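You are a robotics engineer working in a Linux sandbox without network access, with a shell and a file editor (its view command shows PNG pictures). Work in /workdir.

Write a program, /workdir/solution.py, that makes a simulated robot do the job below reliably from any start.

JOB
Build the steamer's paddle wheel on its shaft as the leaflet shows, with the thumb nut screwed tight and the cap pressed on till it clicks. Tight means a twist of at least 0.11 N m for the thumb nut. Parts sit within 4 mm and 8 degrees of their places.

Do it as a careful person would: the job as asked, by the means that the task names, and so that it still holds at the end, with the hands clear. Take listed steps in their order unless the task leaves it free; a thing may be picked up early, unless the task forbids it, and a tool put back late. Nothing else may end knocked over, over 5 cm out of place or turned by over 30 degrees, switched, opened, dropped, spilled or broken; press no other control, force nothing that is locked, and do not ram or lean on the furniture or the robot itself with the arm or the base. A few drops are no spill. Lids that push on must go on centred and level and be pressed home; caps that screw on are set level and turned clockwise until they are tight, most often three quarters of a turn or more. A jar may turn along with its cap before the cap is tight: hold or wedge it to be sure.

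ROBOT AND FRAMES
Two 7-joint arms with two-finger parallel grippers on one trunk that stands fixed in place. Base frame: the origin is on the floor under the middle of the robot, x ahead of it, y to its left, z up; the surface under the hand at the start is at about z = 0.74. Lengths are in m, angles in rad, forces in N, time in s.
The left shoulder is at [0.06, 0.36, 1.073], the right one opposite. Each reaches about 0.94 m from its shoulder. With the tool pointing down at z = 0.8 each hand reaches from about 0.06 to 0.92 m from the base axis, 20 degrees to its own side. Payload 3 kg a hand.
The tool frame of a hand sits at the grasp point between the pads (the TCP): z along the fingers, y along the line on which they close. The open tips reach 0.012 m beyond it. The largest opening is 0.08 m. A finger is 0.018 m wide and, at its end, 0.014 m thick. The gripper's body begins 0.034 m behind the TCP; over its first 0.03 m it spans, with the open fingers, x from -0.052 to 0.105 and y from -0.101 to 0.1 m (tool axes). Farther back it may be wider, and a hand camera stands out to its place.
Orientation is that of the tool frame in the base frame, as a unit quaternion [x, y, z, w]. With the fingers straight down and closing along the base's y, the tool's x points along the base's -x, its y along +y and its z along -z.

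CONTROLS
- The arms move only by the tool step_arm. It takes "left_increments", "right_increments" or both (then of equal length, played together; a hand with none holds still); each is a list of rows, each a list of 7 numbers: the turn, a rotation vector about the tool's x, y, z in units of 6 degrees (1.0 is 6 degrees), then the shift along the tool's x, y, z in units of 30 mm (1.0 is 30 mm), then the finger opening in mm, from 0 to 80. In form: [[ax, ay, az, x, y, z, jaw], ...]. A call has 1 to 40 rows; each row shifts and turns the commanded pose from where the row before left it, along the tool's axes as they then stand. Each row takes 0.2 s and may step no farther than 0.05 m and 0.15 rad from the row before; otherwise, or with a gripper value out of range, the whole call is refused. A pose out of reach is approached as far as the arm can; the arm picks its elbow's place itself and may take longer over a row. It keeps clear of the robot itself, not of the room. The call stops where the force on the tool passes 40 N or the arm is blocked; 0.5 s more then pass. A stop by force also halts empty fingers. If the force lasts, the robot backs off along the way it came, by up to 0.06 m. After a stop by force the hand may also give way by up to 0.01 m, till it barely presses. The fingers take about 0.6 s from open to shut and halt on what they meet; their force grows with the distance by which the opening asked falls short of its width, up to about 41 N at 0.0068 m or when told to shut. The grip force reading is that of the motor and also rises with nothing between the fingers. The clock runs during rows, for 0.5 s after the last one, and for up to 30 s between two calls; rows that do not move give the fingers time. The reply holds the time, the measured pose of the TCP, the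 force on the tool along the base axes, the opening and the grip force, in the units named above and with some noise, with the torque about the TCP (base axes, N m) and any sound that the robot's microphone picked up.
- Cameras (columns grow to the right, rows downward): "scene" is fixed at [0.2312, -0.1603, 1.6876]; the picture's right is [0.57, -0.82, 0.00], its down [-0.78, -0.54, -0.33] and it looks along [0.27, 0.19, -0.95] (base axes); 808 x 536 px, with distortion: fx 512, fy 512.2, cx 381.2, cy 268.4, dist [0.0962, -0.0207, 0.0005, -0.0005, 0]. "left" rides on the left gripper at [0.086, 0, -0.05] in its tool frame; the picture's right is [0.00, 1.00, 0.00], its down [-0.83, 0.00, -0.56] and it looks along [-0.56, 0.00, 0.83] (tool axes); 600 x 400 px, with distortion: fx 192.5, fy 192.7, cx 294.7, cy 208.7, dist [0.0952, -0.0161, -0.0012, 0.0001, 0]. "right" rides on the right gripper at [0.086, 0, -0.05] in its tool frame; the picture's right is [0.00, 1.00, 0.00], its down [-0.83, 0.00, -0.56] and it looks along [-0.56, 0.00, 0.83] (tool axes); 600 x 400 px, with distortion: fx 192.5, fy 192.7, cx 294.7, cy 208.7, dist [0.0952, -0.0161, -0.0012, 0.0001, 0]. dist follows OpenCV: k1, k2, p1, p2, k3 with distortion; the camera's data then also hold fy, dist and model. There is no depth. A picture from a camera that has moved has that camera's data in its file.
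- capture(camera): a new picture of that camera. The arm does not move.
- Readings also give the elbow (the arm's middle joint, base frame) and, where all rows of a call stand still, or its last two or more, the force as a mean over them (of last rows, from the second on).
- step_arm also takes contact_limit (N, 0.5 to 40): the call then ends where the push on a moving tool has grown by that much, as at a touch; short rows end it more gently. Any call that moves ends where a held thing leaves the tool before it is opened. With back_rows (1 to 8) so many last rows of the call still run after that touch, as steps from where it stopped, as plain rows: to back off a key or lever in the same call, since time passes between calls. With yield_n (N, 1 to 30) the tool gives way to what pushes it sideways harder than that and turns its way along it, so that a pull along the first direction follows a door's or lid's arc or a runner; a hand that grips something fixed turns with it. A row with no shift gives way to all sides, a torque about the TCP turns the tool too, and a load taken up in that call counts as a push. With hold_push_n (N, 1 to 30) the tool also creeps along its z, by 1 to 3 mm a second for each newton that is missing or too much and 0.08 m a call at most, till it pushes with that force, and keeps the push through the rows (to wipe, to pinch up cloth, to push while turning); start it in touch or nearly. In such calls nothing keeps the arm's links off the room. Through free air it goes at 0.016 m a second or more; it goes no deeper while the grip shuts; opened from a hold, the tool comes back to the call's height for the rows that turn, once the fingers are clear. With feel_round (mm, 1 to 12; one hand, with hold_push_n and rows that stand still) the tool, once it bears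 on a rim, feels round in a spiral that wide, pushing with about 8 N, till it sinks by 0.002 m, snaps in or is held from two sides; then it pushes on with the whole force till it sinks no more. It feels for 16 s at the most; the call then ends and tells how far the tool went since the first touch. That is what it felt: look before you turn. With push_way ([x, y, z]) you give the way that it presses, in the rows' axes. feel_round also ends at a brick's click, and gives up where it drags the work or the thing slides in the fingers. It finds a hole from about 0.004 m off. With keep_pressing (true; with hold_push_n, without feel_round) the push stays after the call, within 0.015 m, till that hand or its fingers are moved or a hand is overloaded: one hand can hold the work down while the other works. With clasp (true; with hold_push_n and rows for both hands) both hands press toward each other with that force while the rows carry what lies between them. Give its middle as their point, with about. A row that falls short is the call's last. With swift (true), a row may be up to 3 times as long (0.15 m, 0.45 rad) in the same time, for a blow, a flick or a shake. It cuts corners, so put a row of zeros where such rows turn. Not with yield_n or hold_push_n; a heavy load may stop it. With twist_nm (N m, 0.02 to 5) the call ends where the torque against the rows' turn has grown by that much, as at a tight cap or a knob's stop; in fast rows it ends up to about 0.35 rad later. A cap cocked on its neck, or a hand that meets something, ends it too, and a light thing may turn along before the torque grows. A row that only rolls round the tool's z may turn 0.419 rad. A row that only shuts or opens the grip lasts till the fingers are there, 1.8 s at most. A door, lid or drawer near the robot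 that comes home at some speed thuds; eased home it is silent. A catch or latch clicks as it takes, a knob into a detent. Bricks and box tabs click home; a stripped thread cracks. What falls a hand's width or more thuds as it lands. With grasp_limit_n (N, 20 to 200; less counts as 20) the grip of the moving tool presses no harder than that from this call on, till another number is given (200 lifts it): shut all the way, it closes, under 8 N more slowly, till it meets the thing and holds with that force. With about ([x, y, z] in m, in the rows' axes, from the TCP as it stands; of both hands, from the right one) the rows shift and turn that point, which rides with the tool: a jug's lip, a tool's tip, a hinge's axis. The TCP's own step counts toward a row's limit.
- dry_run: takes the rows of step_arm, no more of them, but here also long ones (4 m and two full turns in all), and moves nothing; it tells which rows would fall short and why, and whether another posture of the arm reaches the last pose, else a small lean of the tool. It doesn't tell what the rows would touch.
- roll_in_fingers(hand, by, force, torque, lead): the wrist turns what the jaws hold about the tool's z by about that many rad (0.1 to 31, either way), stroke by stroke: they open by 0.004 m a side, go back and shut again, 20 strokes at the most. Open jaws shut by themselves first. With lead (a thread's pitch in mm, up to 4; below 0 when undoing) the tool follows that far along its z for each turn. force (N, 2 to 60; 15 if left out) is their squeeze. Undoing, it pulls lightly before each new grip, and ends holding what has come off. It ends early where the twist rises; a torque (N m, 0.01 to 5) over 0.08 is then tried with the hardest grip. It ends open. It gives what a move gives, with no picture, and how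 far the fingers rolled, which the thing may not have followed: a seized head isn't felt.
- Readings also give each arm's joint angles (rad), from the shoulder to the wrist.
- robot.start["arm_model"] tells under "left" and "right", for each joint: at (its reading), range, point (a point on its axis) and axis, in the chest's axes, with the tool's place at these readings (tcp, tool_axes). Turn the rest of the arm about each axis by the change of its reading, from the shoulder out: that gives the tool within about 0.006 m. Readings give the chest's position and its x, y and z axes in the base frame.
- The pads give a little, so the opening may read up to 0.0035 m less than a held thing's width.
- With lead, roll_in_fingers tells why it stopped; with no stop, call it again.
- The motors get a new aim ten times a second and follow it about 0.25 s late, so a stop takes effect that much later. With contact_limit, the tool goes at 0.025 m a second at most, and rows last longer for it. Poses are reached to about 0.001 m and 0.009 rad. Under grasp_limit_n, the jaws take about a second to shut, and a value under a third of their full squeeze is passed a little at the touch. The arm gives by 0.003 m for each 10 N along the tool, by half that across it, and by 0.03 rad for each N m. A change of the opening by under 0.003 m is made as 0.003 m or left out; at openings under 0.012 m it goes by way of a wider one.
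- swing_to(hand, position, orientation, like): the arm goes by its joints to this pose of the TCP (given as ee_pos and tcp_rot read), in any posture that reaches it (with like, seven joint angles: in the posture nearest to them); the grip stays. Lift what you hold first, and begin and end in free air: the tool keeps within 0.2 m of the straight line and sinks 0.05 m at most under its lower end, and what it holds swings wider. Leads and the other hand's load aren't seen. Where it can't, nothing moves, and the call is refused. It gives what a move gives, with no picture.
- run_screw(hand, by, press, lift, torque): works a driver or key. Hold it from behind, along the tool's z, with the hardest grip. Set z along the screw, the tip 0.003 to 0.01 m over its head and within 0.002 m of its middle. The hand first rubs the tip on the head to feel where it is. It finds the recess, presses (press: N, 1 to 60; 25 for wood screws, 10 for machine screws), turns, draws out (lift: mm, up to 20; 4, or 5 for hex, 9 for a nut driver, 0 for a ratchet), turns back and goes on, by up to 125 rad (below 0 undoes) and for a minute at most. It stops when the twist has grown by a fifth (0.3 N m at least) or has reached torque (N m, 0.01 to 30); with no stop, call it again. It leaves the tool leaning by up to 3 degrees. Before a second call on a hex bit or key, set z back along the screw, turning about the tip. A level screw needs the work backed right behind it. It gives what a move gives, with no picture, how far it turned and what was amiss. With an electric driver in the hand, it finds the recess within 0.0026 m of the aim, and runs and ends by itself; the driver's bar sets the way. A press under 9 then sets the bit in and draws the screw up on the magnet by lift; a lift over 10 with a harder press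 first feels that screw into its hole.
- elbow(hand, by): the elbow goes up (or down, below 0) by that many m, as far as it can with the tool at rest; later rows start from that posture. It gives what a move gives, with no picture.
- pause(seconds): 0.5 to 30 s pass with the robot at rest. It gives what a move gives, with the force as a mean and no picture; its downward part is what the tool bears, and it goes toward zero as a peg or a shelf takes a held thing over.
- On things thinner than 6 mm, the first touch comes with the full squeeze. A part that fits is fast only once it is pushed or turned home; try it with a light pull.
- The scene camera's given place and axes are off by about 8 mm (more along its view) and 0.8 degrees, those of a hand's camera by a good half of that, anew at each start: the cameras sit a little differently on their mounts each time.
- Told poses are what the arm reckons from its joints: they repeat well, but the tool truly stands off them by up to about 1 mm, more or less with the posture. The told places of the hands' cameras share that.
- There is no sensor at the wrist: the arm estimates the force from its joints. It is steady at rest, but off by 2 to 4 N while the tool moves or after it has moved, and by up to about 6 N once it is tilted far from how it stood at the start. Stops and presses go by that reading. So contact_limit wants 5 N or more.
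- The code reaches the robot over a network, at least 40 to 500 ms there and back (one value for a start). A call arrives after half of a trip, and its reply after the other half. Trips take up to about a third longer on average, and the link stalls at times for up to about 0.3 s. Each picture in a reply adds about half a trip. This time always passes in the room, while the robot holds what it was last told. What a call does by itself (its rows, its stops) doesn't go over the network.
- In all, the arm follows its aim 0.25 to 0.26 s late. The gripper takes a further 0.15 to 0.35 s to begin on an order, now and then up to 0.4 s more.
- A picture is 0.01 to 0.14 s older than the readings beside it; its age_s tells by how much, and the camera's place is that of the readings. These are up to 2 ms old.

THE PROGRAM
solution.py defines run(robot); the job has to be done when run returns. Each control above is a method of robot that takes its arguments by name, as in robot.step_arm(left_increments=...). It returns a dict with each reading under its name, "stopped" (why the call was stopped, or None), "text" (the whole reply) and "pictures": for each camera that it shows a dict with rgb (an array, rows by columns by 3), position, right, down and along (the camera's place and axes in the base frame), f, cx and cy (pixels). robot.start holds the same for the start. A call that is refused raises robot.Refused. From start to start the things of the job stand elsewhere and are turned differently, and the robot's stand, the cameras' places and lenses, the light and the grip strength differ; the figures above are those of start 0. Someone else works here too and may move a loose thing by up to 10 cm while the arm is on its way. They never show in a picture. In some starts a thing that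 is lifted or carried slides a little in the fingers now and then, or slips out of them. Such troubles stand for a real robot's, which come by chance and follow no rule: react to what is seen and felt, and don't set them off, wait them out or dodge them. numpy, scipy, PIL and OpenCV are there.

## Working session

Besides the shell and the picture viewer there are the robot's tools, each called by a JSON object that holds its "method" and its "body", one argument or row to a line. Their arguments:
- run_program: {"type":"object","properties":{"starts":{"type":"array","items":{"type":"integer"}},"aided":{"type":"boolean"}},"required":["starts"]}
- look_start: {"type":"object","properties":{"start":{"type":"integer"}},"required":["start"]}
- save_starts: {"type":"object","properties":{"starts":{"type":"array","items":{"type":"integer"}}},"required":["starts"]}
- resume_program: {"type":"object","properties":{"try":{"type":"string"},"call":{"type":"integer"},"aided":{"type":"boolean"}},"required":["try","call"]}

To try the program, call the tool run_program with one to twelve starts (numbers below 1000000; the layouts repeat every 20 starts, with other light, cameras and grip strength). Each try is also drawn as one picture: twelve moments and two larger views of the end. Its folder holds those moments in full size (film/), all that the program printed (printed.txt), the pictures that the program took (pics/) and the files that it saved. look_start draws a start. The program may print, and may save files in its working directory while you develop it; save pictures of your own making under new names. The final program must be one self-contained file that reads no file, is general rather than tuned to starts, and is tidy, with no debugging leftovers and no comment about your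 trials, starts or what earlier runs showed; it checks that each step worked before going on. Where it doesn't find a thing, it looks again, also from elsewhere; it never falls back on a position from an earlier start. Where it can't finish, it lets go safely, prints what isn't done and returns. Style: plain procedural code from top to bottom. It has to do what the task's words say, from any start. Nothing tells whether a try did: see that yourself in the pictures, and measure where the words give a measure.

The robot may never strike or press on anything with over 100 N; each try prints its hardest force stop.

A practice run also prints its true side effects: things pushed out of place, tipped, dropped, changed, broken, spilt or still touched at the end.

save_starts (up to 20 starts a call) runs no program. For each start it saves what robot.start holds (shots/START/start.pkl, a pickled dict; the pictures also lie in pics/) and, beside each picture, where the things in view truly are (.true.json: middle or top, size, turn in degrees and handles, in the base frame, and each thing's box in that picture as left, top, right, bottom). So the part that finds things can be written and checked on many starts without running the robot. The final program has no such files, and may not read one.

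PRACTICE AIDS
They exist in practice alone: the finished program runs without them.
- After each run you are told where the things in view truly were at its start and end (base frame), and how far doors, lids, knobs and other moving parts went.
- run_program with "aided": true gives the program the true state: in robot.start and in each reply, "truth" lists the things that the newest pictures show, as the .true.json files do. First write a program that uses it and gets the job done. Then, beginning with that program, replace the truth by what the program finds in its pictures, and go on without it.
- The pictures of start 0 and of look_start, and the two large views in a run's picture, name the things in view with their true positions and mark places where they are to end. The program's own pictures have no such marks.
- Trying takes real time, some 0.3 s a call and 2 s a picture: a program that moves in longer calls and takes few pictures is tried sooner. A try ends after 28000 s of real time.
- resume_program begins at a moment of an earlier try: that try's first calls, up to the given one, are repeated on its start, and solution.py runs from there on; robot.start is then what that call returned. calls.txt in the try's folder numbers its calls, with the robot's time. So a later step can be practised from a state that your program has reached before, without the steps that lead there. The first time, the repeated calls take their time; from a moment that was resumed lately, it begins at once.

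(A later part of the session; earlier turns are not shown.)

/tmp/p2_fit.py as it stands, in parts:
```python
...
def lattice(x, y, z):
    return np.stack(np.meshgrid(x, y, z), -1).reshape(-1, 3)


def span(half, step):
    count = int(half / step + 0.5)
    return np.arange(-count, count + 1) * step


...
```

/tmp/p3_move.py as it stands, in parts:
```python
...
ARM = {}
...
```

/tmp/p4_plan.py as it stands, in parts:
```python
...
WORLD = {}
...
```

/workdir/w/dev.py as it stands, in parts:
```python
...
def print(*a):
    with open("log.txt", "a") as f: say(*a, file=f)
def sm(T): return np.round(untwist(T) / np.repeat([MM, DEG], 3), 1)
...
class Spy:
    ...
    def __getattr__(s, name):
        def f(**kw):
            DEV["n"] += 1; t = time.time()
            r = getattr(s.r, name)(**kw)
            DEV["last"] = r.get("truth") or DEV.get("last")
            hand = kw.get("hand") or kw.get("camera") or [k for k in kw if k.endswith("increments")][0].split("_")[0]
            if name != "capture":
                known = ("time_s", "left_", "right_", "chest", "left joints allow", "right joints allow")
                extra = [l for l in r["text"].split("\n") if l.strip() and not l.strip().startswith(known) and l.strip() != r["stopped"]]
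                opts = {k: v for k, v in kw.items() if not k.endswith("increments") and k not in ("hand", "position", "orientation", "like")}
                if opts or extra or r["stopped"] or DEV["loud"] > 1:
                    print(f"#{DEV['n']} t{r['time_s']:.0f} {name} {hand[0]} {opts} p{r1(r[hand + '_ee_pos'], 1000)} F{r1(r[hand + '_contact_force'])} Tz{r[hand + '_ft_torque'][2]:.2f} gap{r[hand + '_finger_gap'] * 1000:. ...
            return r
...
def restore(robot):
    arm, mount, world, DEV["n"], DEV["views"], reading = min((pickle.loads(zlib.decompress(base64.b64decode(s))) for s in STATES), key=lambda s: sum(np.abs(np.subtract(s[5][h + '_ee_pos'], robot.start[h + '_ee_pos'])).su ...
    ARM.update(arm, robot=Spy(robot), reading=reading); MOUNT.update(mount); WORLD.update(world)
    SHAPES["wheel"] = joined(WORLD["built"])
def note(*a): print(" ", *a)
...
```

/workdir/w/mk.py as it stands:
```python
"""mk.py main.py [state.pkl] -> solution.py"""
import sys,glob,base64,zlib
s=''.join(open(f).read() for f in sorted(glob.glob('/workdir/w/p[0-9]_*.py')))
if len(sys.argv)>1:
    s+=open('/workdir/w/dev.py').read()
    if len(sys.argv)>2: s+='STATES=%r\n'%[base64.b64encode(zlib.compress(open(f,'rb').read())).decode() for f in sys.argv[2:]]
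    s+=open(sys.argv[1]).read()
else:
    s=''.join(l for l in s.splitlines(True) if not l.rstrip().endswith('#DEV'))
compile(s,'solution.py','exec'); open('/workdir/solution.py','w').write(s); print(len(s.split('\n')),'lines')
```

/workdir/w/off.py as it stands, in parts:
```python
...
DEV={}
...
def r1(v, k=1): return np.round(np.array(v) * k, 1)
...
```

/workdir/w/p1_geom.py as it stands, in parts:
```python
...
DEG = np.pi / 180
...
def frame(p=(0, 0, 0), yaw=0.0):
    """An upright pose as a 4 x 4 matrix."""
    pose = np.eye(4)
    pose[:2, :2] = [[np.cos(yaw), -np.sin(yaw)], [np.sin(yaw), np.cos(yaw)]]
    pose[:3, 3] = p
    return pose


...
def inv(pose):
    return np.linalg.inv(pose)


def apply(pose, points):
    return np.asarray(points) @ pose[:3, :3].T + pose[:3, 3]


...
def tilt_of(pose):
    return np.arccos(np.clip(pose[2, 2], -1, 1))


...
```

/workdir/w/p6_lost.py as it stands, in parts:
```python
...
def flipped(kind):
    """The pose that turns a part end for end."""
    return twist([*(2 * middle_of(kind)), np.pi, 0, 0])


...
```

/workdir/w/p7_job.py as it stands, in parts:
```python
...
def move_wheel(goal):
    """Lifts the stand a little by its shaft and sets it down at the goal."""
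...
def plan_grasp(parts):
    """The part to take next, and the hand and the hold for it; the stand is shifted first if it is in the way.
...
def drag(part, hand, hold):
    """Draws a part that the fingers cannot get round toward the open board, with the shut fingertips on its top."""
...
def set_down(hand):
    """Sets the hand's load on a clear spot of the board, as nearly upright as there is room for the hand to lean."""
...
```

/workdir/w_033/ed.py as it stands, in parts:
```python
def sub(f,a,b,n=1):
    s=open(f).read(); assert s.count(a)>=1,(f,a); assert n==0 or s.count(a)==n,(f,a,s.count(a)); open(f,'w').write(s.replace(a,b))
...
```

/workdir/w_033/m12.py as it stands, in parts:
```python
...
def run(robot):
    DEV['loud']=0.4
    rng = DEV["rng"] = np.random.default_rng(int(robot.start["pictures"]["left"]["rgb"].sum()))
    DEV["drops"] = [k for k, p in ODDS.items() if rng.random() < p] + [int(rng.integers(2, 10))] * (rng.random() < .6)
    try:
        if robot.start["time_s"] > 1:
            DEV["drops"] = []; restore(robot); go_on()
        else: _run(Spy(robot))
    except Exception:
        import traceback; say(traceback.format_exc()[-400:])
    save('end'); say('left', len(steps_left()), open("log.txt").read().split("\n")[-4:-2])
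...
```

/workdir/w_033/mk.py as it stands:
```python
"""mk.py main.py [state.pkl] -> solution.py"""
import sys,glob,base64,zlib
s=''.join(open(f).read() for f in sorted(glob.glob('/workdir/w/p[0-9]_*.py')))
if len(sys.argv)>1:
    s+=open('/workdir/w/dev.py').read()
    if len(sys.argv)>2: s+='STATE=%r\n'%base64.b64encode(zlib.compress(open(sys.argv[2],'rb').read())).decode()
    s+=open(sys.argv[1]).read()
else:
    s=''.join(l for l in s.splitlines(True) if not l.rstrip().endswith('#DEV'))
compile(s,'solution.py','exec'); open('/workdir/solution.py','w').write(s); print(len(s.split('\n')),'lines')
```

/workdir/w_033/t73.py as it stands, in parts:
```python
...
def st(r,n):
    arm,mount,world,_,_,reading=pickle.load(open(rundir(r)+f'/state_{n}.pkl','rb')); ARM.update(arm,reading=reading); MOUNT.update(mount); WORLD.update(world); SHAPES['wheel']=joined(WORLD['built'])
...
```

```bash
cd /workdir/w; python3 - <<'E'
from ed import *
sub('m12.py','n = 10','n = 13')
sub('dev.py','''            DEV["n"] += 1; t = time.time()
''','''            DEV["n"] += 1; t = time.time()
            if ARM["reading"]["time_s"] > DEV.get("cap", 1e9): raise RuntimeError("time cap")
''')
sub('m12.py',"    DEV['loud']=0.4\n","    DEV['loud']=0.4; DEV['cap']=robot.start['time_s']+1800\n")
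sub('m12.py',"ODDS = {0: .25, 1: .2, 10: .3, 11: .2, 12: .3, 13: .3, 14: .3}","ODDS = {0: .15, 1: .2, 10: .2, 11: .2, 12: .25, 13: .3, 14: .45}")
sub('m12.py',"(rng.random() < .7)","(rng.random() < .6)"); sub('m12.py',"(rng.random() < .8)","(rng.random() < .6)")
sub('dev.py','WORLD.update(world)\n','WORLD.update(world); WORLD.setdefault("table", apply(WORLD["board"]["pose"], lattice(span(0.17, 0.004), span(0.4, 0.004), 0))[:, :2])\n')
E
cat > t90.py <<'E'
"""mocked: move_wheel, drag, upside-down cap"""
from t73 import *
import off
off.note=print
def sm2(T): return sm(T)
log=[]
def glide(hand,goal=None,jaw=None,pace=0.035,rest=0,**o):
    if goal is not None: ARM[hand]['aim']=goal; ARM['reading'][hand+'_ee_pos']=goal[:3,3].tolist(); ARM['reading'][hand+'_tcp_rot']=Rotation.from_matrix(goal[:3,:3]).as_quat().tolist()
    print('  glide',hand,None if goal is None else r1(goal[:3,3],1000),jaw,pace,o); return 'x' if o.get('contact_limit')==5 else None
off.glide=glide; off.travel=lambda h,g,jaw=None: glide(h,g,jaw); off.look=lambda h:None; off.sight=lambda *a,**k:True; off.regroup=lambda:print('regroup')
st('038_start714','12'); move_wheel(frame((.02,.03,0))@WORLD['wheel']['pose'])
st('038_start707','9'); P=[t for t in WORLD['things'] if t['kind']=='paddle']; t0=time.time(); g=plan_grasp(P); drag(*g); print(time.time()-t0)
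st('038_start701','14'); c=[t for t in WORLD['things'] if t['kind']=='cap'][0]
for yaw in (0,1,2):
    c.update(pose=frame((.572,.3996,.7515),yaw)@flipped('cap'),fallen=True); part,hand,hold=plan_grasp([c])
    part.update(pose=inv(hold['pose']),hand=hand,hold=hold); ARM[hand]['load']=part; set_down(hand); print('tilt',tilt_of(part['pose'])/DEG)
E
python3 t90.py 2>&1 | cut -c1-150; python3 mk.py m12.py; (python3 t80.py > h_new2.txt 2>&1 &)
```

```text
move wheel left [20. 30.  0.] 0.0
  glide left [601.6  62.6 941.4] 21.5 0.035 {}
  glide left [601.6  62.6 896.4] None 0.01 {'contact_limit': 8}
  glide left None 0 0.035 {}
  glide left [601.6  62.6 905.4] None 0.003 {'contact_limit': 18}
  glide left [611.6  77.6 905.4] None 0.008 {'contact_limit': 18}
  glide left [621.6  92.6 905.4] None 0.008 {'contact_limit': 18}
  glide left [621.6  92.6 896.4] None 0.002 {'contact_limit': 15}
  glide left None 21.5 0.035 {}
  glide left [621.6  92.6 941.4] None 0.02 {}
grasp paddle right 51.1 False 0 [ 526.46 -126.33  765.44    0.     -0.     90.  ]
drag [46.8 19.4] -11.4
  glide right [ 526.5 -126.3  785.4] 0 0.035 {}
  glide right [ 526.5 -126.3  759.4] None 0.0012 {'contact_limit': 5}
  glide right [ 526.5 -126.3  757.4] None 0.035 {}
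pressed [-2.5, 0.0, -0.2]
  glide right [ 573.3 -106.9  757.4] None 0.002 {'contact_limit': 11}
dragged [-2.5, 0.0, -0.2] 0.0176
  glide right [ 573.3 -106.9  787.4] None 0.01 {}
regroup
1.8516380786895752
grasp cap left 45.8 True 16 [576.62 399.6  768.99  31.26   0.   177.27]
set down cap -160.0 -45.0 -10.4
  glide right [ 370. -480. 1050.] None 0.035 {}
  glide left [553.8 399.8 786.1] None 0.035 {}
  glide left [553.8 399.8 762.1] None 0.0012 {'contact_limit': 5}
  glide left None 47.3 0.035 {}
  glide left [553.8 399.8 802.1] None 0.02 {}
tilt 115.00000000000001
grasp cap left 45.5 True 16 [ 574.49  403.49  768.99  -21.38  -11.68 -121.23]
set down cap -160.0 -45.0 -10.4
  glide left [553.8 399.8 786.1] None 0.035 {}
  glide left [553.8 399.8 762.1] None 0.0012 {'contact_limit': 5}
  glide left None 47.3 0.035 {}
  glide left [553.8 399.8 802.1] None 0.02 {}
tilt 115.00000000000001
grasp cap left 45.7 True 16 [570.08 403.8  768.99 -11.41 -17.77 -64.71]
set down cap -160.0 -45.0 -10.4
  glide left [553.8 399.8 786.1] None 0.035 {}
  glide left [553.8 399.8 762.1] None 0.0012 {'contact_limit': 5}
  glide left None 47.3 0.035 {}
  glide left [553.8 399.8 802.1] None 0.02 {}
tilt 115.00000000000001
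2023 lines
```

{"method": "run_program", "body": {
  "starts": [720,721,722,723,724,725,726,727,728,729,730,731],
  "aided": true
}}

```text
start 720: the program ran to its end; ended at 1383 s after 663 calls; force stops 0; side effects: none; picture: runs/039_start720/film.png
truly, at the start (base frame, m): wheel shaft stand middle [0.503, 0.006, 0.827], turned -46.0 degrees; wheel rim middle [0.465, 0.251, 0.758], turned -93.0 degrees; wheel rim middle [0.608, 0.236, 0.758], turned -83.0 degrees; spacer sleeve middle [0.514, 0.104, 0.773], turned 153.0 degrees; paddle board middle [0.432, -0.166, 0.787], turned -93.0 degrees; paddle board middle [0.492, -0.169, 0.787], turned -93.0 degrees; paddle board middle [0.552, -0.172, 0.787], turned -93.0 degrees; paddle board middle [0.612, -0.175, 0.787], turned -93.0 degrees; paddle board middle [0.429, -0.238, 0.787], turned -93.0 degrees; paddle board middle [0.489, -0.241, 0.787], turned -93.0 degrees; paddle board middle [0.549, -0.244, 0.787], turned -93.0 degrees; paddle board middle [0.609, -0.247, 0.787], turned -93.0 degrees; belt pulley middle [0.652, 0.051, 0.755], turned 119.0 degrees; thrust collar middle [0.398, 0.072, 0.754], turned -35.0 degrees; thumb nut middle [0.614, -0.131, 0.756], turned -5.0 degrees; shaft cap middle [0.582, 0.128, 0.757], turned -81.0 degrees
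truly, at the end (base frame, m): wheel shaft stand middle [0.522, -0.054, 0.827], turned -136.0 degrees; wheel rim middle [0.522, -0.054, 0.784], turned 135.0 degrees; wheel rim middle [0.608, 0.236, 0.758], turned -83.0 degrees; spacer sleeve middle [0.522, -0.054, 0.817], turned 69.0 degrees; paddle board middle [0.569, -0.054, 0.811], turned 0.0 degrees; paddle board middle [0.526, -0.006, 0.811], turned 90.0 degrees; paddle board middle [0.555, -0.088, 0.811], turned -44.0 degrees; paddle board middle [0.522, -0.102, 0.811], turned -90.0 degrees; paddle board middle [0.484, -0.023, 0.811], turned 135.0 degrees; paddle board middle [0.474, -0.054, 0.811], turned 180.0 degrees; paddle board middle [0.503, -0.018, 0.812], turned -23.0 degrees; paddle board middle [0.488, -0.088, 0.811], turned -135.0 degrees; belt pulley middle [0.652, 0.051, 0.755], turned 119.0 degrees; thrust collar middle [0.398, 0.072, 0.754], turned -35.0 degrees; thumb nut middle [0.614, -0.131, 0.756], turned -5.0 degrees; shaft cap middle [0.582, 0.128, 0.757], turned -81.0 degrees
#126 DROP paddle 0.81
#128 Setback: the paddle has left the fingers.
#331 DROP paddle 0.54
#333 Setback: the paddle has left the fingers.
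#382 Setback: the paddle is not where it was.
#433 Setback: the paddle is not where it was.
#496 Setback: the paddle is not where it was.
#551 Setback: the paddle is not where it was.
#606 Setback: the paddle is not where it was.
#661 Setback: the paddle is not where it was.
left 6 ['Stopped: one setback followed another.', 'Not fitted: paddle, top rim, pulley, collar, nut, cap.']

start 721: the program ran to its end; ended at 1804 s after 746 calls; force stops 0; side effects: none; picture: runs/039_start721/film.png
truly, at the start (base frame, m): wheel shaft stand middle [0.634, 0.162, 0.827], turned 9.0 degrees; wheel rim middle [0.472, 0.377, 0.758], turned -89.0 degrees; wheel rim middle [0.64, 0.369, 0.758], turned 79.0 degrees; spacer sleeve middle [0.472, 0.252, 0.773], turned -21.0 degrees; paddle board middle [0.509, -0.06, 0.787], turned -89.0 degrees; paddle board middle [0.569, -0.059, 0.787], turned -89.0 degrees; paddle board middle [0.629, -0.059, 0.787], turned -89.0 degrees; paddle board middle [0.689, -0.058, 0.787], turned -89.0 degrees; paddle board middle [0.51, -0.132, 0.787], turned -89.0 degrees; paddle board middle [0.57, -0.131, 0.787], turned -89.0 degrees; paddle board middle [0.63, -0.131, 0.787], turned -89.0 degrees; paddle board middle [0.69, -0.13, 0.787], turned -89.0 degrees; belt pulley middle [0.487, 0.092, 0.755], turned 146.0 degrees; thrust collar middle [0.642, 0.246, 0.754], turned 14.0 degrees; thumb nut middle [0.464, 0.157, 0.756], turned -10.0 degrees; shaft cap middle [0.524, 0.16, 0.757], turned -133.0 degrees
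truly, at the end (base frame, m): wheel shaft stand middle [0.703, 0.186, 0.827], turned -125.0 degrees; wheel rim middle [0.583, 0.296, 0.758], turned 169.0 degrees; wheel rim middle [0.703, 0.186, 0.784], turned -124.0 degrees; spacer sleeve middle [0.704, 0.186, 0.817], turned -159.0 degrees; paddle board middle [0.712, 0.139, 0.811], turned -79.0 degrees; paddle board middle [0.75, 0.195, 0.811], turned 11.0 degrees; paddle board middle [0.664, 0.213, 0.811], turned 146.0 degrees; paddle board middle [0.676, 0.146, 0.811], turned 56.0 degrees; paddle board middle [0.656, 0.177, 0.811], turned -169.0 degrees; paddle board middle [0.73, 0.225, 0.811], turned 56.0 degrees; paddle board middle [0.694, 0.233, 0.811], turned 100.0 degrees; paddle board middle [0.743, 0.159, 0.811], turned -35.0 degrees; belt pulley middle [0.487, 0.092, 0.755], turned 146.0 degrees; thrust collar middle [0.642, 0.246, 0.754], turned 14.0 degrees; thumb nut middle [0.464, 0.158, 0.756], turned -10.0 degrees; shaft cap middle [0.515, 0.168, 0.757], turned -158.0 degrees
#82 DROP paddle -0.06
#85 Setback: the paddle has left the fingers.
#232 DROP paddle 0.93
#234 Setback: the paddle has left the fingers.
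#381 Setback: the stand is still in the way.
#434 Setback: the fingers did not come round the paddle.
#556 DROP top rim 0.75
#558 Setback: the rim has left the fingers.
#600 Setback: the rim is not in the fingers.
#655 Setback: the rim is not in the fingers.
#710 Setback: the rim is not in the fingers.
ll
    ARM["reading"] = reply = getattr(ARM["robot"], control)(hand=hand, **options)
                             ~~~~~~~~~~~~~~~~~~~~~~~~~~~~~~^^^^^^^^^^^^^^^^^^^^^^
  File "solution.py", line 1909, in f
    if ARM["reading"]["time_s"] > DEV.get("cap", 1e9): raise RuntimeError("time cap")
                                                       ^^^^^^^^^^^^^^^^^^^^^^^^^^^^^^
RuntimeError: time cap

left 5 ["#744 t1772 step_arm l {'contact_limit': 12} p[576.6 312.2 838.6] F[ 1.1 -0.1  2.6] Tz0.06 gap80.0 gf0 ", '  hunted rim [582.2 295.5 759. ] [582.3 295.8 770.1] 0.3 [70.2 69.6] truth off [  0.7   0.2 -12.1] tilt 180']

start 722: the program ran to its end; ended at 1806 s after 643 calls; force stops 0; side effects: none; picture: runs/039_start722/film.png
truly, at the start (base frame, m): wheel shaft stand middle [0.455, -0.045, 0.827], turned -118.0 degrees; wheel rim middle [0.379, 0.13, 0.758], turned 30.0 degrees; wheel rim middle [0.569, 0.177, 0.758], turned -86.0 degrees; spacer sleeve middle [0.379, -0.166, 0.773], turned -144.0 degrees; paddle board middle [0.37, -0.214, 0.787], turned -96.0 degrees; paddle board middle [0.43, -0.22, 0.787], turned -96.0 degrees; paddle board middle [0.49, -0.227, 0.787], turned -96.0 degrees; paddle board middle [0.549, -0.233, 0.787], turned -96.0 degrees; paddle board middle [0.363, -0.286, 0.787], turned -96.0 degrees; paddle board middle [0.422, -0.292, 0.787], turned -96.0 degrees; paddle board middle [0.482, -0.298,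 0.787], turned -96.0 degrees; paddle board middle [0.542, -0.305, 0.787], turned -96.0 degrees; belt pulley middle [0.345, -0.105, 0.755], turned -10.0 degrees; thrust collar middle [0.547, -0.144, 0.754], turned -123.0 degrees; thumb nut middle [0.608, -0.043, 0.756], turned -174.0 degrees; shaft cap middle [0.426, -0.165, 0.757], turned 136.0 degrees
truly, at the end (base frame, m): wheel shaft stand middle [0.455, -0.045, 0.827], turned -118.0 degrees; wheel rim middle [0.455, -0.045, 0.784], turned 62.0 degrees; wheel rim middle [0.569, 0.177, 0.758], turned -86.0 degrees; spacer sleeve middle [0.456, -0.045, 0.817], turned -134.0 degrees; paddle board middle [0.382, 0.184, 0.751], turned -59.0 degrees; paddle board middle [0.421, -0.023, 0.783], turned -55.0 degrees; paddle board middle [0.477, -0.002, 0.811], turned 62.0 degrees; paddle board middle [0.501, -0.031, 0.811], turned 17.0 degrees; paddle board middle [0.436, 0.101, 0.785], turned 150.0 degrees; paddle board middle [0.433, -0.087, 0.811], turned -118.0 degrees; paddle board middle [0.469, -0.09, 0.811], turned -73.0 degrees; paddle board middle [0.497, -0.067, 0.811], turned -28.0 degrees; belt pulley middle [0.345, -0.105, 0.755], turned -10.0 degrees; thrust collar middle [0.547, -0.144, 0.754], turned -123.0 degrees; thumb nut middle [0.608, -0.043, 0.756], turned -174.0 degrees; shaft cap middle [0.426, -0.164, 0.757], turned 136.0 degrees
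#192 DROP paddle 0.85
#194 Setback: the paddle has left the fingers.
#242 Setback: the right hand cannot look at [ 0.237 -0.419  0.785].
#340 Setback: the paddle does not go on.
#448 Setback: the paddle does not go on.
#591 Setback: the paddle does not go on.
reply = ARM["robot"].step_arm(**{hand + "_increments": rows}, **options)
                             ~~~~~~~~~~~~~~~~~~~~~^^^^^^^^^^^^^^^^^^^^^^^^^^^^^^^^^^^^^^^^^^^
  File "solution.py", line 1909, in f
    if ARM["reading"]["time_s"] > DEV.get("cap", 1e9): raise RuntimeError("time cap")
                                                       ^^^^^^^^^^^^^^^^^^^^^^^^^^^^^^
RuntimeError: time cap

left 8 ["#638 t1790 step_arm l {'contact_limit': 12} p[ 369.8  368.9 1049.9] F[0.4 2.2 0.5] Tz-0.02 gap79.8 gf0 ", "#640 t1798 step_arm r {'contact_limit': 12} p[412.  -27.  890.8] F[0.3 0.2 0.1] Tz0.29 gap80.2 gf0 "]

start 723: the program ran to its end; ended at 1857 s after 763 calls; force stops 0; side effects: none; picture: runs/039_start723/film.png
truly, at the start (base frame, m): wheel shaft stand middle [0.569, -0.021, 0.827], turned 83.0 degrees; wheel rim middle [0.547, 0.192, 0.758], turned -90.0 degrees; wheel rim middle [0.701, 0.197, 0.758], turned -6.0 degrees; spacer sleeve middle [0.708, -0.092, 0.773], turned -114.0 degrees; paddle board middle [0.535, -0.226, 0.787], turned -90.0 degrees; paddle board middle [0.595, -0.226, 0.787], turned -90.0 degrees; paddle board middle [0.655, -0.226, 0.787], turned -90.0 degrees; paddle board middle [0.715, -0.226, 0.787], turned -90.0 degrees; paddle board middle [0.535, -0.298, 0.787], turned -90.0 degrees; paddle board middle [0.595, -0.298, 0.787], turned -90.0 degrees; paddle board middle [0.655, -0.298, 0.787], turned -90.0 degrees; paddle board middle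 [0.715, -0.298, 0.787], turned -90.0 degrees; belt pulley middle [0.739, 0.055, 0.755], turned -14.0 degrees; thrust collar middle [0.751, -0.071, 0.754], turned -29.0 degrees; thumb nut middle [0.652, -0.026, 0.756], turned -105.0 degrees; shaft cap middle [0.503, 0.073, 0.757], turned 127.0 degrees
truly, at the end (base frame, m): wheel shaft stand middle [0.514, 0.002, 0.827], turned -7.0 degrees; wheel rim middle [0.515, 0.002, 0.784], turned 174.0 degrees; wheel rim middle [0.515, 0.002, 0.85], turned -6.0 degrees; spacer sleeve middle [0.515, 0.002, 0.817], turned 170.0 degrees; paddle board middle [0.485, 0.039, 0.811], turned 128.0 degrees; paddle board middle [0.52, 0.05, 0.811], turned 84.0 degrees; paddle board middle [0.467, 0.007, 0.811], turned 174.0 degrees; paddle board middle [0.477, -0.028, 0.811], turned -142.0 degrees; paddle board middle [0.552, 0.032, 0.811], turned -141.0 degrees; paddle board middle [0.545, -0.036, 0.811], turned -51.0 degrees; paddle board middle [0.509, -0.046, 0.811], turned -97.0 degrees; paddle board middle [0.563, -0.003, 0.811], turned -6.0 degrees; belt pulley middle [0.515, 0.002, 0.865], turned -96.0 degrees; thrust collar middle [0.514, 0.002, 0.876], turned 20.0 degrees; thumb nut middle [0.514, 0.002, 0.892], turned -166.0 degrees; shaft cap middle [0.503, 0.073, 0.757], turned 127.0 degrees
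#83 DROP paddle 0.24
#85 Setback: the paddle has left the fingers.
#242 DROP paddle 0.21
#244 Setback: the paddle has left the fingers.
#331 Setback: the paddle is not where it was.
#450 Setback: the paddle is not in the fingers.
#495 Setback: the paddle is not in the fingers.
#674 DROP collar 0.03
#676 Setback: the collar has left the fingers.
ll
    ARM["reading"] = reply = getattr(ARM["robot"], control)(hand=hand, **options)
                             ~~~~~~~~~~~~~~~~~~~~~~~~~~~~~~^^^^^^^^^^^^^^^^^^^^^^
  File "solution.py", line 1909, in f
    if ARM["reading"]["time_s"] > DEV.get("cap", 1e9): raise RuntimeError("time cap")
                                                       ^^^^^^^^^^^^^^^^^^^^^^^^^^^^^^
RuntimeError: time cap

left 2 ['  lowered nut 140.5 of 139.5 nudge 0.0 0', "#763 t1857 roll_in_fingers r {'by': 25, 'lead': 1.25, 'force': 15, 'torque': 0.16} p[514.6   2.2 903.6] F[ 1.5 -0.4  0.8] Tz0.06 gap39.4 gf0  fingers rolled: 18.85 strokes: 7"]

start 724: the program ran to its end; ended at 1541 s after 597 calls; force stops 0; side effects: none; picture: runs/039_start724/film.png
truly, at the start (base frame, m): wheel shaft stand middle [0.743, -0.043, 0.827], turned 11.0 degrees; wheel rim middle [0.553, 0.188, 0.758], turned -91.0 degrees; wheel rim middle [0.735, 0.171, 0.758], turned 86.0 degrees; spacer sleeve middle [0.542, -0.133, 0.773], turned -124.0 degrees; paddle board middle [0.534, -0.23, 0.787], turned -91.0 degrees; paddle board middle [0.594, -0.231, 0.787], turned -91.0 degrees; paddle board middle [0.654, -0.232, 0.787], turned -91.0 degrees; paddle board middle [0.714, -0.233, 0.787], turned -91.0 degrees; paddle board middle [0.533, -0.302, 0.787], turned -91.0 degrees; paddle board middle [0.593, -0.303, 0.787], turned -91.0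 degrees; paddle board middle [0.653, -0.304, 0.787], turned -91.0 degrees; paddle board middle [0.713, -0.305, 0.787], turned -91.0 degrees; belt pulley middle [0.503, 0.063, 0.755], turned -132.0 degrees; thrust collar middle [0.641, 0.043, 0.754], turned 148.0 degrees; thumb nut middle [0.593, 0.029, 0.756], turned -74.0 degrees; shaft cap middle [0.751, -0.267, 0.757], turned -20.0 degrees
truly, at the end (base frame, m): wheel shaft stand middle [0.729, -0.069, 0.827], turned -173.0 degrees; wheel rim middle [0.729, -0.069, 0.85], turned -83.0 degrees; wheel rim middle [0.729, -0.069, 0.784], turned -84.0 degrees; spacer sleeve middle [0.729, -0.07, 0.817], turned 49.0 degrees; paddle board middle [0.692, -0.04, 0.811], turned 142.0 degrees; paddle board middle [0.734, -0.117, 0.811], turned -84.0 degrees; paddle board middle [0.766, -0.099, 0.811], turned -39.0 degrees; paddle board middle [0.724, -0.022, 0.811], turned 97.0 degrees; paddle board middle [0.681, -0.075, 0.811], turned -173.0 degrees; paddle board middle [0.699, -0.107, 0.811], turned -129.0 degrees; paddle board middle [0.777, -0.064, 0.811], turned 7.0 degrees; paddle board middle [0.759, -0.032, 0.811], turned 51.0 degrees; belt pulley middle [0.729, -0.069, 0.865], turned -173.0 degrees; thrust collar middle [0.729, -0.069, 0.876], turned -130.0 degrees; thumb nut middle [0.729, -0.069, 0.889], turned -113.0 degrees; shaft cap middle [0.734, -0.109, 0.855], turned -20.0 degrees
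#93 DROP sleeve 0.37
#95 Setback: the sleeve has left the fingers.
#468 DROP cap 0.77
#470 Setback: the cap has left the fingers.
left 1 ['Stopped: there is no room to take the cap.', 'Not fitted: cap.']

start 725: the program ran to its end; ended at 1372 s after 626 calls; force stops 0; side effects: none; picture: runs/039_start725/film.png
truly, at the start (base frame, m): wheel shaft stand middle [0.612, 0.141, 0.827], turned 5.0 degrees; wheel rim middle [0.416, 0.377, 0.758], turned 138.0 degrees; wheel rim middle [0.625, 0.312, 0.758], turned 8.0 degrees; spacer sleeve middle [0.401, 0.169, 0.773], turned 71.0 degrees; paddle board middle [0.435, -0.026, 0.787], turned -90.0 degrees; paddle board middle [0.495, -0.026, 0.787], turned -90.0 degrees; paddle board middle [0.555, -0.026, 0.787], turned -90.0 degrees; paddle board middle [0.615, -0.026, 0.787], turned -90.0 degrees; paddle board middle [0.435, -0.098, 0.787], turned -90.0 degrees; paddle board middle [0.495, -0.098, 0.787], turned -90.0 degrees; paddle board middle [0.555, -0.098, 0.787], turned -90.0 degrees; paddle board middle [0.615, -0.098, 0.787], turned -90.0 degrees; belt pulley middle [0.395, 0.05, 0.755], turned 145.0 degrees; thrust collar middle [0.404, 0.211, 0.754], turned -118.0 degrees; thumb nut middle [0.662, -0.012, 0.756], turned -77.0 degrees; shaft cap middle [0.441, 0.147, 0.757], turned -50.0 degrees
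truly, at the end (base frame, m): wheel shaft stand middle [0.611, 0.141, 0.827], turned 170.0 degrees; wheel rim middle [0.611, 0.141, 0.85], turned 81.0 degrees; wheel rim middle [0.61, 0.141, 0.784], turned 171.0 degrees; spacer sleeve middle [0.61, 0.141, 0.817], turned -115.0 degrees; paddle board middle [0.572, 0.113, 0.811], turned -144.0 degrees; paddle board middle [0.563, 0.148, 0.811], turned -9.0 degrees; paddle board middle [0.658, 0.134, 0.811], turned -8.0 degrees; paddle board middle [0.603, 0.094, 0.811], turned -99.0 degrees; paddle board middle [0.582, 0.18, 0.811], turned 126.0 degrees; paddle board middle [0.639, 0.103, 0.811], turned -53.0 degrees; paddle board middle [0.618, 0.188, 0.811], turned 81.0 degrees; paddle board middle [0.649, 0.169, 0.811], turned 36.0 degrees; belt pulley middle [0.61, 0.141, 0.865], turned 171.0 degrees; thrust collar middle [0.61, 0.141, 0.876], turned -170.0 degrees; thumb nut middle [0.611, 0.141, 0.889], turned 20.0 degrees; shaft cap middle [0.611, 0.141, 0.905], turned -43.0 degrees
#104 DROP paddle 0.74
#106 Setback: the paddle has left the fingers.
#219 DROP paddle 0.16
#221 Setback: the paddle has left the fingers.
#505 DROP collar 0.35
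#507 Setback: the collar has left the fingers.
left 0 ['  TRUTH #624 paddle at [563. 148. 811.] off [-0.4 -1.2 -1.4] tilt 180', 'The paddle wheel is built.']

start 726: the program ran to its end; ended at 1803 s after 782 calls; force stops 0; side effects: none; picture: runs/039_start726/film.png
truly, at the start (base frame, m): wheel shaft stand middle [0.638, 0.084, 0.827], turned -88.0 degrees; wheel rim middle [0.602, 0.252, 0.758], turned -94.0 degrees; wheel rim middle [0.763, 0.216, 0.758], turned -88.0 degrees; spacer sleeve middle [0.773, 0.1, 0.773], turned -59.0 degrees; paddle board middle [0.563, -0.164, 0.787], turned -94.0 degrees; paddle board middle [0.623, -0.168, 0.787], turned -94.0 degrees; paddle board middle [0.683, -0.172, 0.787], turned -94.0 degrees; paddle board middle [0.742, -0.176, 0.787], turned -94.0 degrees; paddle board middle [0.558, -0.236, 0.787], turned -94.0 degrees; paddle board middle [0.618, -0.24, 0.787], turned -94.0 degrees; paddle board middle [0.678, -0.244, 0.787], turned -94.0 degrees; paddle board middle [0.738, -0.248, 0.787], turned -94.0 degrees; belt pulley middle [0.785, -0.076, 0.755], turned 8.0 degrees; thrust collar middle [0.73, -0.091, 0.754], turned -147.0 degrees; thumb nut middle [0.548, -0.006, 0.756], turned 31.0 degrees; shaft cap middle [0.623, -0.012, 0.757], turned -65.0 degrees
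truly, at the end (base frame, m): wheel shaft stand middle [0.608, 0.116, 0.827], turned 135.0 degrees; wheel rim middle [0.608, 0.116, 0.784], turned 136.0 degrees; wheel rim middle [0.788, 0.186, 0.758], turned -81.0 degrees; spacer sleeve middle [0.608, 0.116, 0.817], turned -132.0 degrees; paddle board middle [0.574, 0.081, 0.811], turned -134.0 degrees; paddle board middle [0.656, 0.117, 0.811], turned 0.0 degrees; paddle board middle [0.56, 0.115, 0.811], turned -179.0 degrees; paddle board middle [0.607, 0.164, 0.811], turned 91.0 degrees; paddle board middle [0.609, 0.068, 0.811], turned -89.0 degrees; paddle board middle [0.641, 0.151, 0.811], turned 47.0 degrees; paddle board middle [0.642, 0.083, 0.811], turned -44.0 degrees; paddle board middle [0.573, 0.149, 0.811], turned 136.0 degrees; belt pulley middle [0.785, -0.076, 0.755], turned 8.0 degrees; thrust collar middle [0.73, -0.091, 0.754], turned -147.0 degrees; thumb nut middle [0.548, -0.006, 0.756], turned 31.0 degrees; shaft cap middle [0.623, -0.012, 0.757], turned -65.0 degrees
#40 DROP rim 0.59
#42 Setback: the rim has left the fingers.
#158 DROP sleeve 0.17
#160 Setback: the sleeve has left the fingers.
#273 DROP paddle 0.78
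#275 Setback: the paddle has left the fingers.
#507 DROP top rim 0.69
#509 Setback: the rim has left the fingers.
#563 Setback: the rim is not in the fingers.
#618 Setback: the rim is not in the fingers.
#661 Setback: the rim is not in the fingers.
#744 Setback: the rim is not in the fingers.
in look
    view = make_view(hand, ARM["robot"].capture(camera=hand)["pictures"][hand], gap=gap_of(hand))
                           ~~~~~~~~~~~~~~~~~~~~^^^^^^^^^^^^^
  File "solution.py", line 1909, in f
    if ARM["reading"]["time_s"] > DEV.get("cap", 1e9): raise RuntimeError("time cap")
                                                       ^^^^^^^^^^^^^^^^^^^^^^^^^^^^^^
RuntimeError: time cap

left 5 ['  grasp rim left 10.1 False 25 [788.5 186.5 782.   -0.1  -0.   31.2]', "#782 t1803 step_arm l {'contact_limit': 12} p[788.8 186.6 831.8] F[ 1.3 -1.6  0.5] Tz-0.04 gap36.9 gf0 "]

start 727: the program ran to its end; ended at 1711 s after 699 calls; force stops 0; side effects: none; picture: runs/039_start727/film.png
truly, at the start (base frame, m): wheel shaft stand middle [0.462, 0.002, 0.827], turned 10.0 degrees; wheel rim middle [0.503, 0.247, 0.758], turned -90.0 degrees; wheel rim middle [0.647, 0.239, 0.758], turned -80.0 degrees; spacer sleeve middle [0.571, 0.068, 0.773], turned 3.0 degrees; paddle board middle [0.49, -0.171, 0.787], turned -90.0 degrees; paddle board middle [0.55, -0.171, 0.787], turned -90.0 degrees; paddle board middle [0.61, -0.171, 0.787], turned -90.0 degrees; paddle board middle [0.67, -0.171, 0.787], turned -90.0 degrees; paddle board middle [0.49, -0.243, 0.787], turned -90.0 degrees; paddle board middle [0.55, -0.243, 0.787], turned -90.0 degrees; paddle board middle [0.61, -0.243, 0.787], turned -90.0 degrees; paddle board middle [0.67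, -0.243, 0.787], turned -90.0 degrees; belt pulley middle [0.557, 0.012, 0.755], turned -179.0 degrees; thrust collar middle [0.625, -0.09, 0.754], turned -134.0 degrees; thumb nut middle [0.507, -0.095, 0.756], turned 161.0 degrees; shaft cap middle [0.475, 0.153, 0.757], turned -29.0 degrees
truly, at the end (base frame, m): wheel shaft stand middle [0.461, 0.004, 0.827], turned -72.0 degrees; wheel rim middle [0.461, 0.004, 0.784], turned 108.0 degrees; wheel rim middle [0.461, 0.004, 0.85], turned -71.0 degrees; spacer sleeve middle [0.461, 0.004, 0.817], turned -85.0 degrees; paddle board middle [0.507, 0.019, 0.811], turned 18.0 degrees; paddle board middle [0.446, 0.049, 0.811], turned 108.0 degrees; paddle board middle [0.504, -0.017, 0.811], turned -27.0 degrees; paddle board middle [0.439, -0.039, 0.811], turned -117.0 degrees; paddle board middle [0.418, 0.026, 0.811], turned 153.0 degrees; paddle board middle [0.416, -0.011, 0.811], turned -162.0 degrees; paddle board middle [0.476, -0.041, 0.811], turned -72.0 degrees; paddle board middle [0.483, 0.047, 0.811], turned -117.0 degrees; belt pulley middle [0.461, 0.004, 0.865], turned -162.0 degrees; thrust collar middle [0.461, 0.004, 0.876], turned -130.0 degrees; thumb nut middle [0.461, 0.004, 0.889], turned -169.0 degrees; shaft cap middle [0.461, 0.004, 0.905], turned 22.0 degrees
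#40 DROP rim 0.65
#42 Setback: the rim has left the fingers.
#180 DROP paddle 0.47
#182 Setback: the paddle has left the fingers.
#508 Setback: the stand is not where it was put.
#618 Setback: the cap is not where it was.
left 0 ["#694 t1702 step_arm l {'contact_limit': 15} p[460.2   4.5 893.7] F[-0.6  3.  -8.5] Tz-0.08 gap25.6 gf21 ", 'The paddle wheel is built.']

start 728: the program ran to its end; ended at 1698 s after 712 calls; force stops 0; side effects: none; picture: runs/039_start728/film.png
truly, at the start (base frame, m): wheel shaft stand middle [0.524, 0.157, 0.827], turned -39.0 degrees; wheel rim middle [0.495, 0.398, 0.758], turned -154.0 degrees; wheel rim middle [0.684, 0.391, 0.758], turned -78.0 degrees; spacer sleeve middle [0.654, 0.099, 0.773], turned -179.0 degrees; paddle board middle [0.543, -0.024, 0.787], turned -88.0 degrees; paddle board middle [0.603, -0.022, 0.787], turned -88.0 degrees; paddle board middle [0.663, -0.02, 0.787], turned -88.0 degrees; paddle board middle [0.723, -0.017, 0.787], turned -88.0 degrees; paddle board middle [0.545, -0.096, 0.787], turned -88.0 degrees; paddle board middle [0.605, -0.094, 0.787], turned -88.0 degrees; paddle board middle [0.665, -0.092, 0.787], turned -88.0 degrees; paddle board middle [0.725, -0.089, 0.787], turned -88.0 degrees; belt pulley middle [0.752, 0.126, 0.755], turned 94.0 degrees; thrust collar middle [0.664, 0.215, 0.754], turned -172.0 degrees; thumb nut middle [0.502, 0.263, 0.756], turned 36.0 degrees; shaft cap middle [0.551, 0.028, 0.757], turned 8.0 degrees
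truly, at the end (base frame, m): wheel shaft stand middle [0.524, 0.173, 0.827], turned 175.0 degrees; wheel rim middle [0.524, 0.173, 0.784], turned -5.0 degrees; wheel rim middle [0.524, 0.173, 0.85], turned -95.0 degrees; spacer sleeve middle [0.523, 0.174, 0.817], turned 38.0 degrees; paddle board middle [0.487, 0.142, 0.811], turned -140.0 degrees; paddle board middle [0.555, 0.137, 0.811], turned -50.0 degrees; paddle board middle [0.528, 0.221, 0.811], turned 85.0 degrees; paddle board middle [0.493, 0.21, 0.811], turned 130.0 degrees; paddle board middle [0.52, 0.126, 0.811], turned -95.0 degrees; paddle board middle [0.572, 0.169, 0.811], turned -5.0 degrees; paddle board middle [0.56, 0.204, 0.811], turned 40.0 degrees; paddle board middle [0.476, 0.177, 0.811], turned 175.0 degrees; belt pulley middle [0.524, 0.173, 0.865], turned 84.0 degrees; thrust collar middle [0.524, 0.173, 0.876], turned -131.0 degrees; thumb nut middle [0.524, 0.173, 0.889], turned 31.0 degrees; shaft cap middle [0.524, 0.173, 0.905], turned -52.0 degrees
#59 DROP sleeve -0.11
#62 Setback: the sleeve has left the fingers.
#347 DROP pulley 0.10
#349 Setback: the pulley has left the fingers.
#492 DROP cap -0.15
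#495 Setback: the cap has left the fingers.
left 0 ['== saved 15 at call 710 t1696', 'The paddle wheel is built.']

start 729: the program did not end by itself; ended at 1175 s after 539 calls; force stops 0; side effects: none; picture: runs/039_start729/film.png
truly, at the start (base frame, m): wheel shaft stand middle [0.501, 0.01, 0.827], turned 26.0 degrees; wheel rim middle [0.497, 0.231, 0.758], turned -71.0 degrees; wheel rim middle [0.706, 0.238, 0.758], turned -166.0 degrees; spacer sleeve middle [0.526, 0.11, 0.773], turned 128.0 degrees; paddle board middle [0.531, -0.193, 0.787], turned -91.0 degrees; paddle board middle [0.591, -0.194, 0.787], turned -91.0 degrees; paddle board middle [0.651, -0.195, 0.787], turned -91.0 degrees; paddle board middle [0.711, -0.195, 0.787], turned -91.0 degrees; paddle board middle [0.53, -0.265, 0.787], turned -91.0 degrees; paddle board middle [0.59, -0.266, 0.787], turned -91.0 degrees; paddle board middle [0.65, -0.267, 0.787], turned -91.0 degrees; paddle board middle [0.71, -0.267, 0.787], turned -91.0 degrees; belt pulley middle [0.619, 0.051, 0.755], turned -85.0 degrees; thrust collar middle [0.498, -0.089, 0.754], turned 31.0 degrees; thumb nut middle [0.599, -0.032, 0.756], turned -89.0 degrees; shaft cap middle [0.672, -0.062, 0.757], turned -4.0 degrees
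truly, at the end (base frame, m): wheel shaft stand middle [0.502, 0.069, 0.827], turned -64.0 degrees; wheel rim middle [0.502, 0.069, 0.784], turned -152.0 degrees; wheel rim middle [0.502, 0.069, 0.85], turned -153.0 degrees; spacer sleeve middle [0.502, 0.069, 0.817], turned 34.0 degrees; paddle board middle [0.548, 0.055, 0.811], turned -18.0 degrees; paddle board middle [0.457, 0.083, 0.811], turned 162.0 degrees; paddle board middle [0.545, 0.091, 0.811], turned 28.0 degrees; paddle board middle [0.46, 0.047, 0.811], turned -152.0 degrees; paddle board middle [0.517, 0.115, 0.811], turned 72.0 degrees; paddle board middle [0.524, 0.026, 0.811], turned -63.0 degrees; paddle board middle [0.488, 0.023, 0.811], turned -107.0 degrees; belt pulley middle [0.502, 0.069, 0.865], turned -63.0 degrees; thrust collar middle [0.503, 0.069, 0.876], turned 88.0 degrees; thumb nut middle [0.541, 0.036, 0.85], turned -138.0 degrees; shaft cap middle [0.672, -0.062, 0.757], turned -4.0 degrees; paddle wheel work board middle [0.614, -0.004, 0.751], turned -91.0 degrees
#149 DROP paddle 0.44
#151 Setback: the paddle has left the fingers.
#437 DROP nut 0.70
#439 Setback: the nut has left the fingers.

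start 730: the program ran to its end; ended at 1418 s after 627 calls; force stops 0; side effects: none; picture: runs/039_start730/film.png
truly, at the start (base frame, m): wheel shaft stand middle [0.707, -0.039, 0.827], turned -153.0 degrees; wheel rim middle [0.623, 0.214, 0.758], turned -95.0 degrees; wheel rim middle [0.766, 0.192, 0.758], turned -85.0 degrees; spacer sleeve middle [0.776, -0.143, 0.773], turned 36.0 degrees; paddle board middle [0.571, -0.201, 0.787], turned -95.0 degrees; paddle board middle [0.631, -0.207, 0.787], turned -95.0 degrees; paddle board middle [0.691, -0.213, 0.787], turned -95.0 degrees; paddle board middle [0.75, -0.218, 0.787], turned -95.0 degrees; paddle board middle [0.564, -0.273, 0.787], turned -95.0 degrees; paddle board middle [0.624, -0.279, 0.787], turned -95.0 degrees; paddle board middle [0.684, -0.284, 0.787], turned -95.0 degrees; paddle board middle [0.744, -0.29, 0.787], turned -95.0 degrees; belt pulley middle [0.562, 0.003, 0.755], turned -140.0 degrees; thrust collar middle [0.68, 0.082, 0.754], turned -37.0 degrees; thumb nut middle [0.553, 0.069, 0.756], turned -119.0 degrees; shaft cap middle [0.672, -0.156, 0.757], turned -38.0 degrees
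truly, at the end (base frame, m): wheel shaft stand middle [0.708, -0.039, 0.827], turned 72.0 degrees; wheel rim middle [0.708, -0.039, 0.85], turned -107.0 degrees; wheel rim middle [0.709, -0.039, 0.784], turned 74.0 degrees; spacer sleeve middle [0.709, -0.039, 0.817], turned 124.0 degrees; paddle board middle [0.667, -0.062, 0.811], turned 28.0 degrees; paddle board middle [0.695, -0.085, 0.811], turned -107.0 degrees; paddle board middle [0.751, -0.016, 0.811], turned 27.0 degrees; paddle board middle [0.722, 0.007, 0.811], turned 73.0 degrees; paddle board middle [0.731, -0.081, 0.811], turned -63.0 degrees; paddle board middle [0.755, -0.053, 0.811], turned -18.0 degrees; paddle board middle [0.686, 0.003, 0.811], turned 118.0 degrees; paddle board middle [0.663, -0.025, 0.811], turned 163.0 degrees; belt pulley middle [0.67, -0.033, 0.853], turned -136.0 degrees; thrust collar middle [0.68, 0.082, 0.754], turned -37.0 degrees; thumb nut middle [0.553, 0.069, 0.756], turned -119.0 degrees; shaft cap middle [0.672, -0.155, 0.757], turned -38.0 degrees
#248 DROP paddle 0.23
#250 Setback: the paddle has left the fingers.
#537 DROP pulley 0.74
#539 Setback: the pulley has left the fingers.
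left 4 ['Stopped: there is no room to take the pulley.', 'Not fitted: pulley, collar, nut, cap.']

start 731: the program ran to its end; ended at 1408 s after 614 calls; force stops 0; side effects: none; picture: runs/039_start731/film.png
truly, at the start (base frame, m): wheel shaft stand middle [0.507, 0.0, 0.827], turned -62.0 degrees; wheel rim middle [0.437, 0.179, 0.758], turned -11.0 degrees; wheel rim middle [0.641, 0.234, 0.758], turned -80.0 degrees; spacer sleeve middle [0.692, -0.065, 0.773], turned 31.0 degrees; paddle board middle [0.485, -0.176, 0.787], turned -90.0 degrees; paddle board middle [0.545, -0.176, 0.787], turned -90.0 degrees; paddle board middle [0.605, -0.176, 0.787], turned -90.0 degrees; paddle board middle [0.665, -0.176, 0.787], turned -90.0 degrees; paddle board middle [0.485, -0.248, 0.787], turned -90.0 degrees; paddle board middle [0.545, -0.248, 0.787], turned -90.0 degrees; paddle board middle [0.605, -0.248, 0.787], turned -90.0 degrees; paddle board middle [0.665, -0.248, 0.787], turned -90.0 degrees; belt pulley middle [0.654, 0.029, 0.755], turned -43.0 degrees; thrust collar middle [0.668, 0.096, 0.754], turned -163.0 degrees; thumb nut middle [0.599, -0.046, 0.756], turned -36.0 degrees; shaft cap middle [0.712, 0.041, 0.757], turned -133.0 degrees
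truly, at the end (base frame, m): wheel shaft stand middle [0.506, 0.002, 0.827], turned 148.0 degrees; wheel rim middle [0.506, 0.002, 0.784], turned -119.0 degrees; wheel rim middle [0.506, 0.001, 0.85], turned 150.0 degrees; spacer sleeve middle [0.507, 0.001, 0.817], turned -123.0 degrees; paddle board middle [0.519, -0.045, 0.811], turned -75.0 degrees; paddle board middle [0.494, 0.048, 0.811], turned 106.0 degrees; paddle board middle [0.483, -0.04, 0.811], turned -120.0 degrees; paddle board middle [0.465, 0.025, 0.811], turned 151.0 degrees; paddle board middle [0.53, 0.043, 0.811], turned 60.0 degrees; paddle board middle [0.553, 0.014, 0.811], turned 15.0 degrees; paddle board middle [0.548, -0.022, 0.811], turned -30.0 degrees; paddle board middle [0.46, -0.011, 0.811], turned -165.0 degrees; belt pulley middle [0.506, 0.002, 0.865], turned -31.0 degrees; thrust collar middle [0.506, 0.001, 0.876], turned 137.0 degrees; thumb nut middle [0.506, 0.002, 0.889], turned -4.0 degrees; shaft cap middle [0.506, 0.002, 0.905], turned -147.0 degrees
#126 DROP paddle 0.29
#128 Setback: the paddle has left the fingers.
#275 DROP paddle -0.17
#278 Setback: the paddle has left the fingers.
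left 0 ["#609 t1400 step_arm l {'contact_limit': 15} p[505.8   0.3 893. ] F[-0.3  1.7 -8.8] Tz-0.10 gap25.5 gf40 ", 'The paddle wheel is built.']
```

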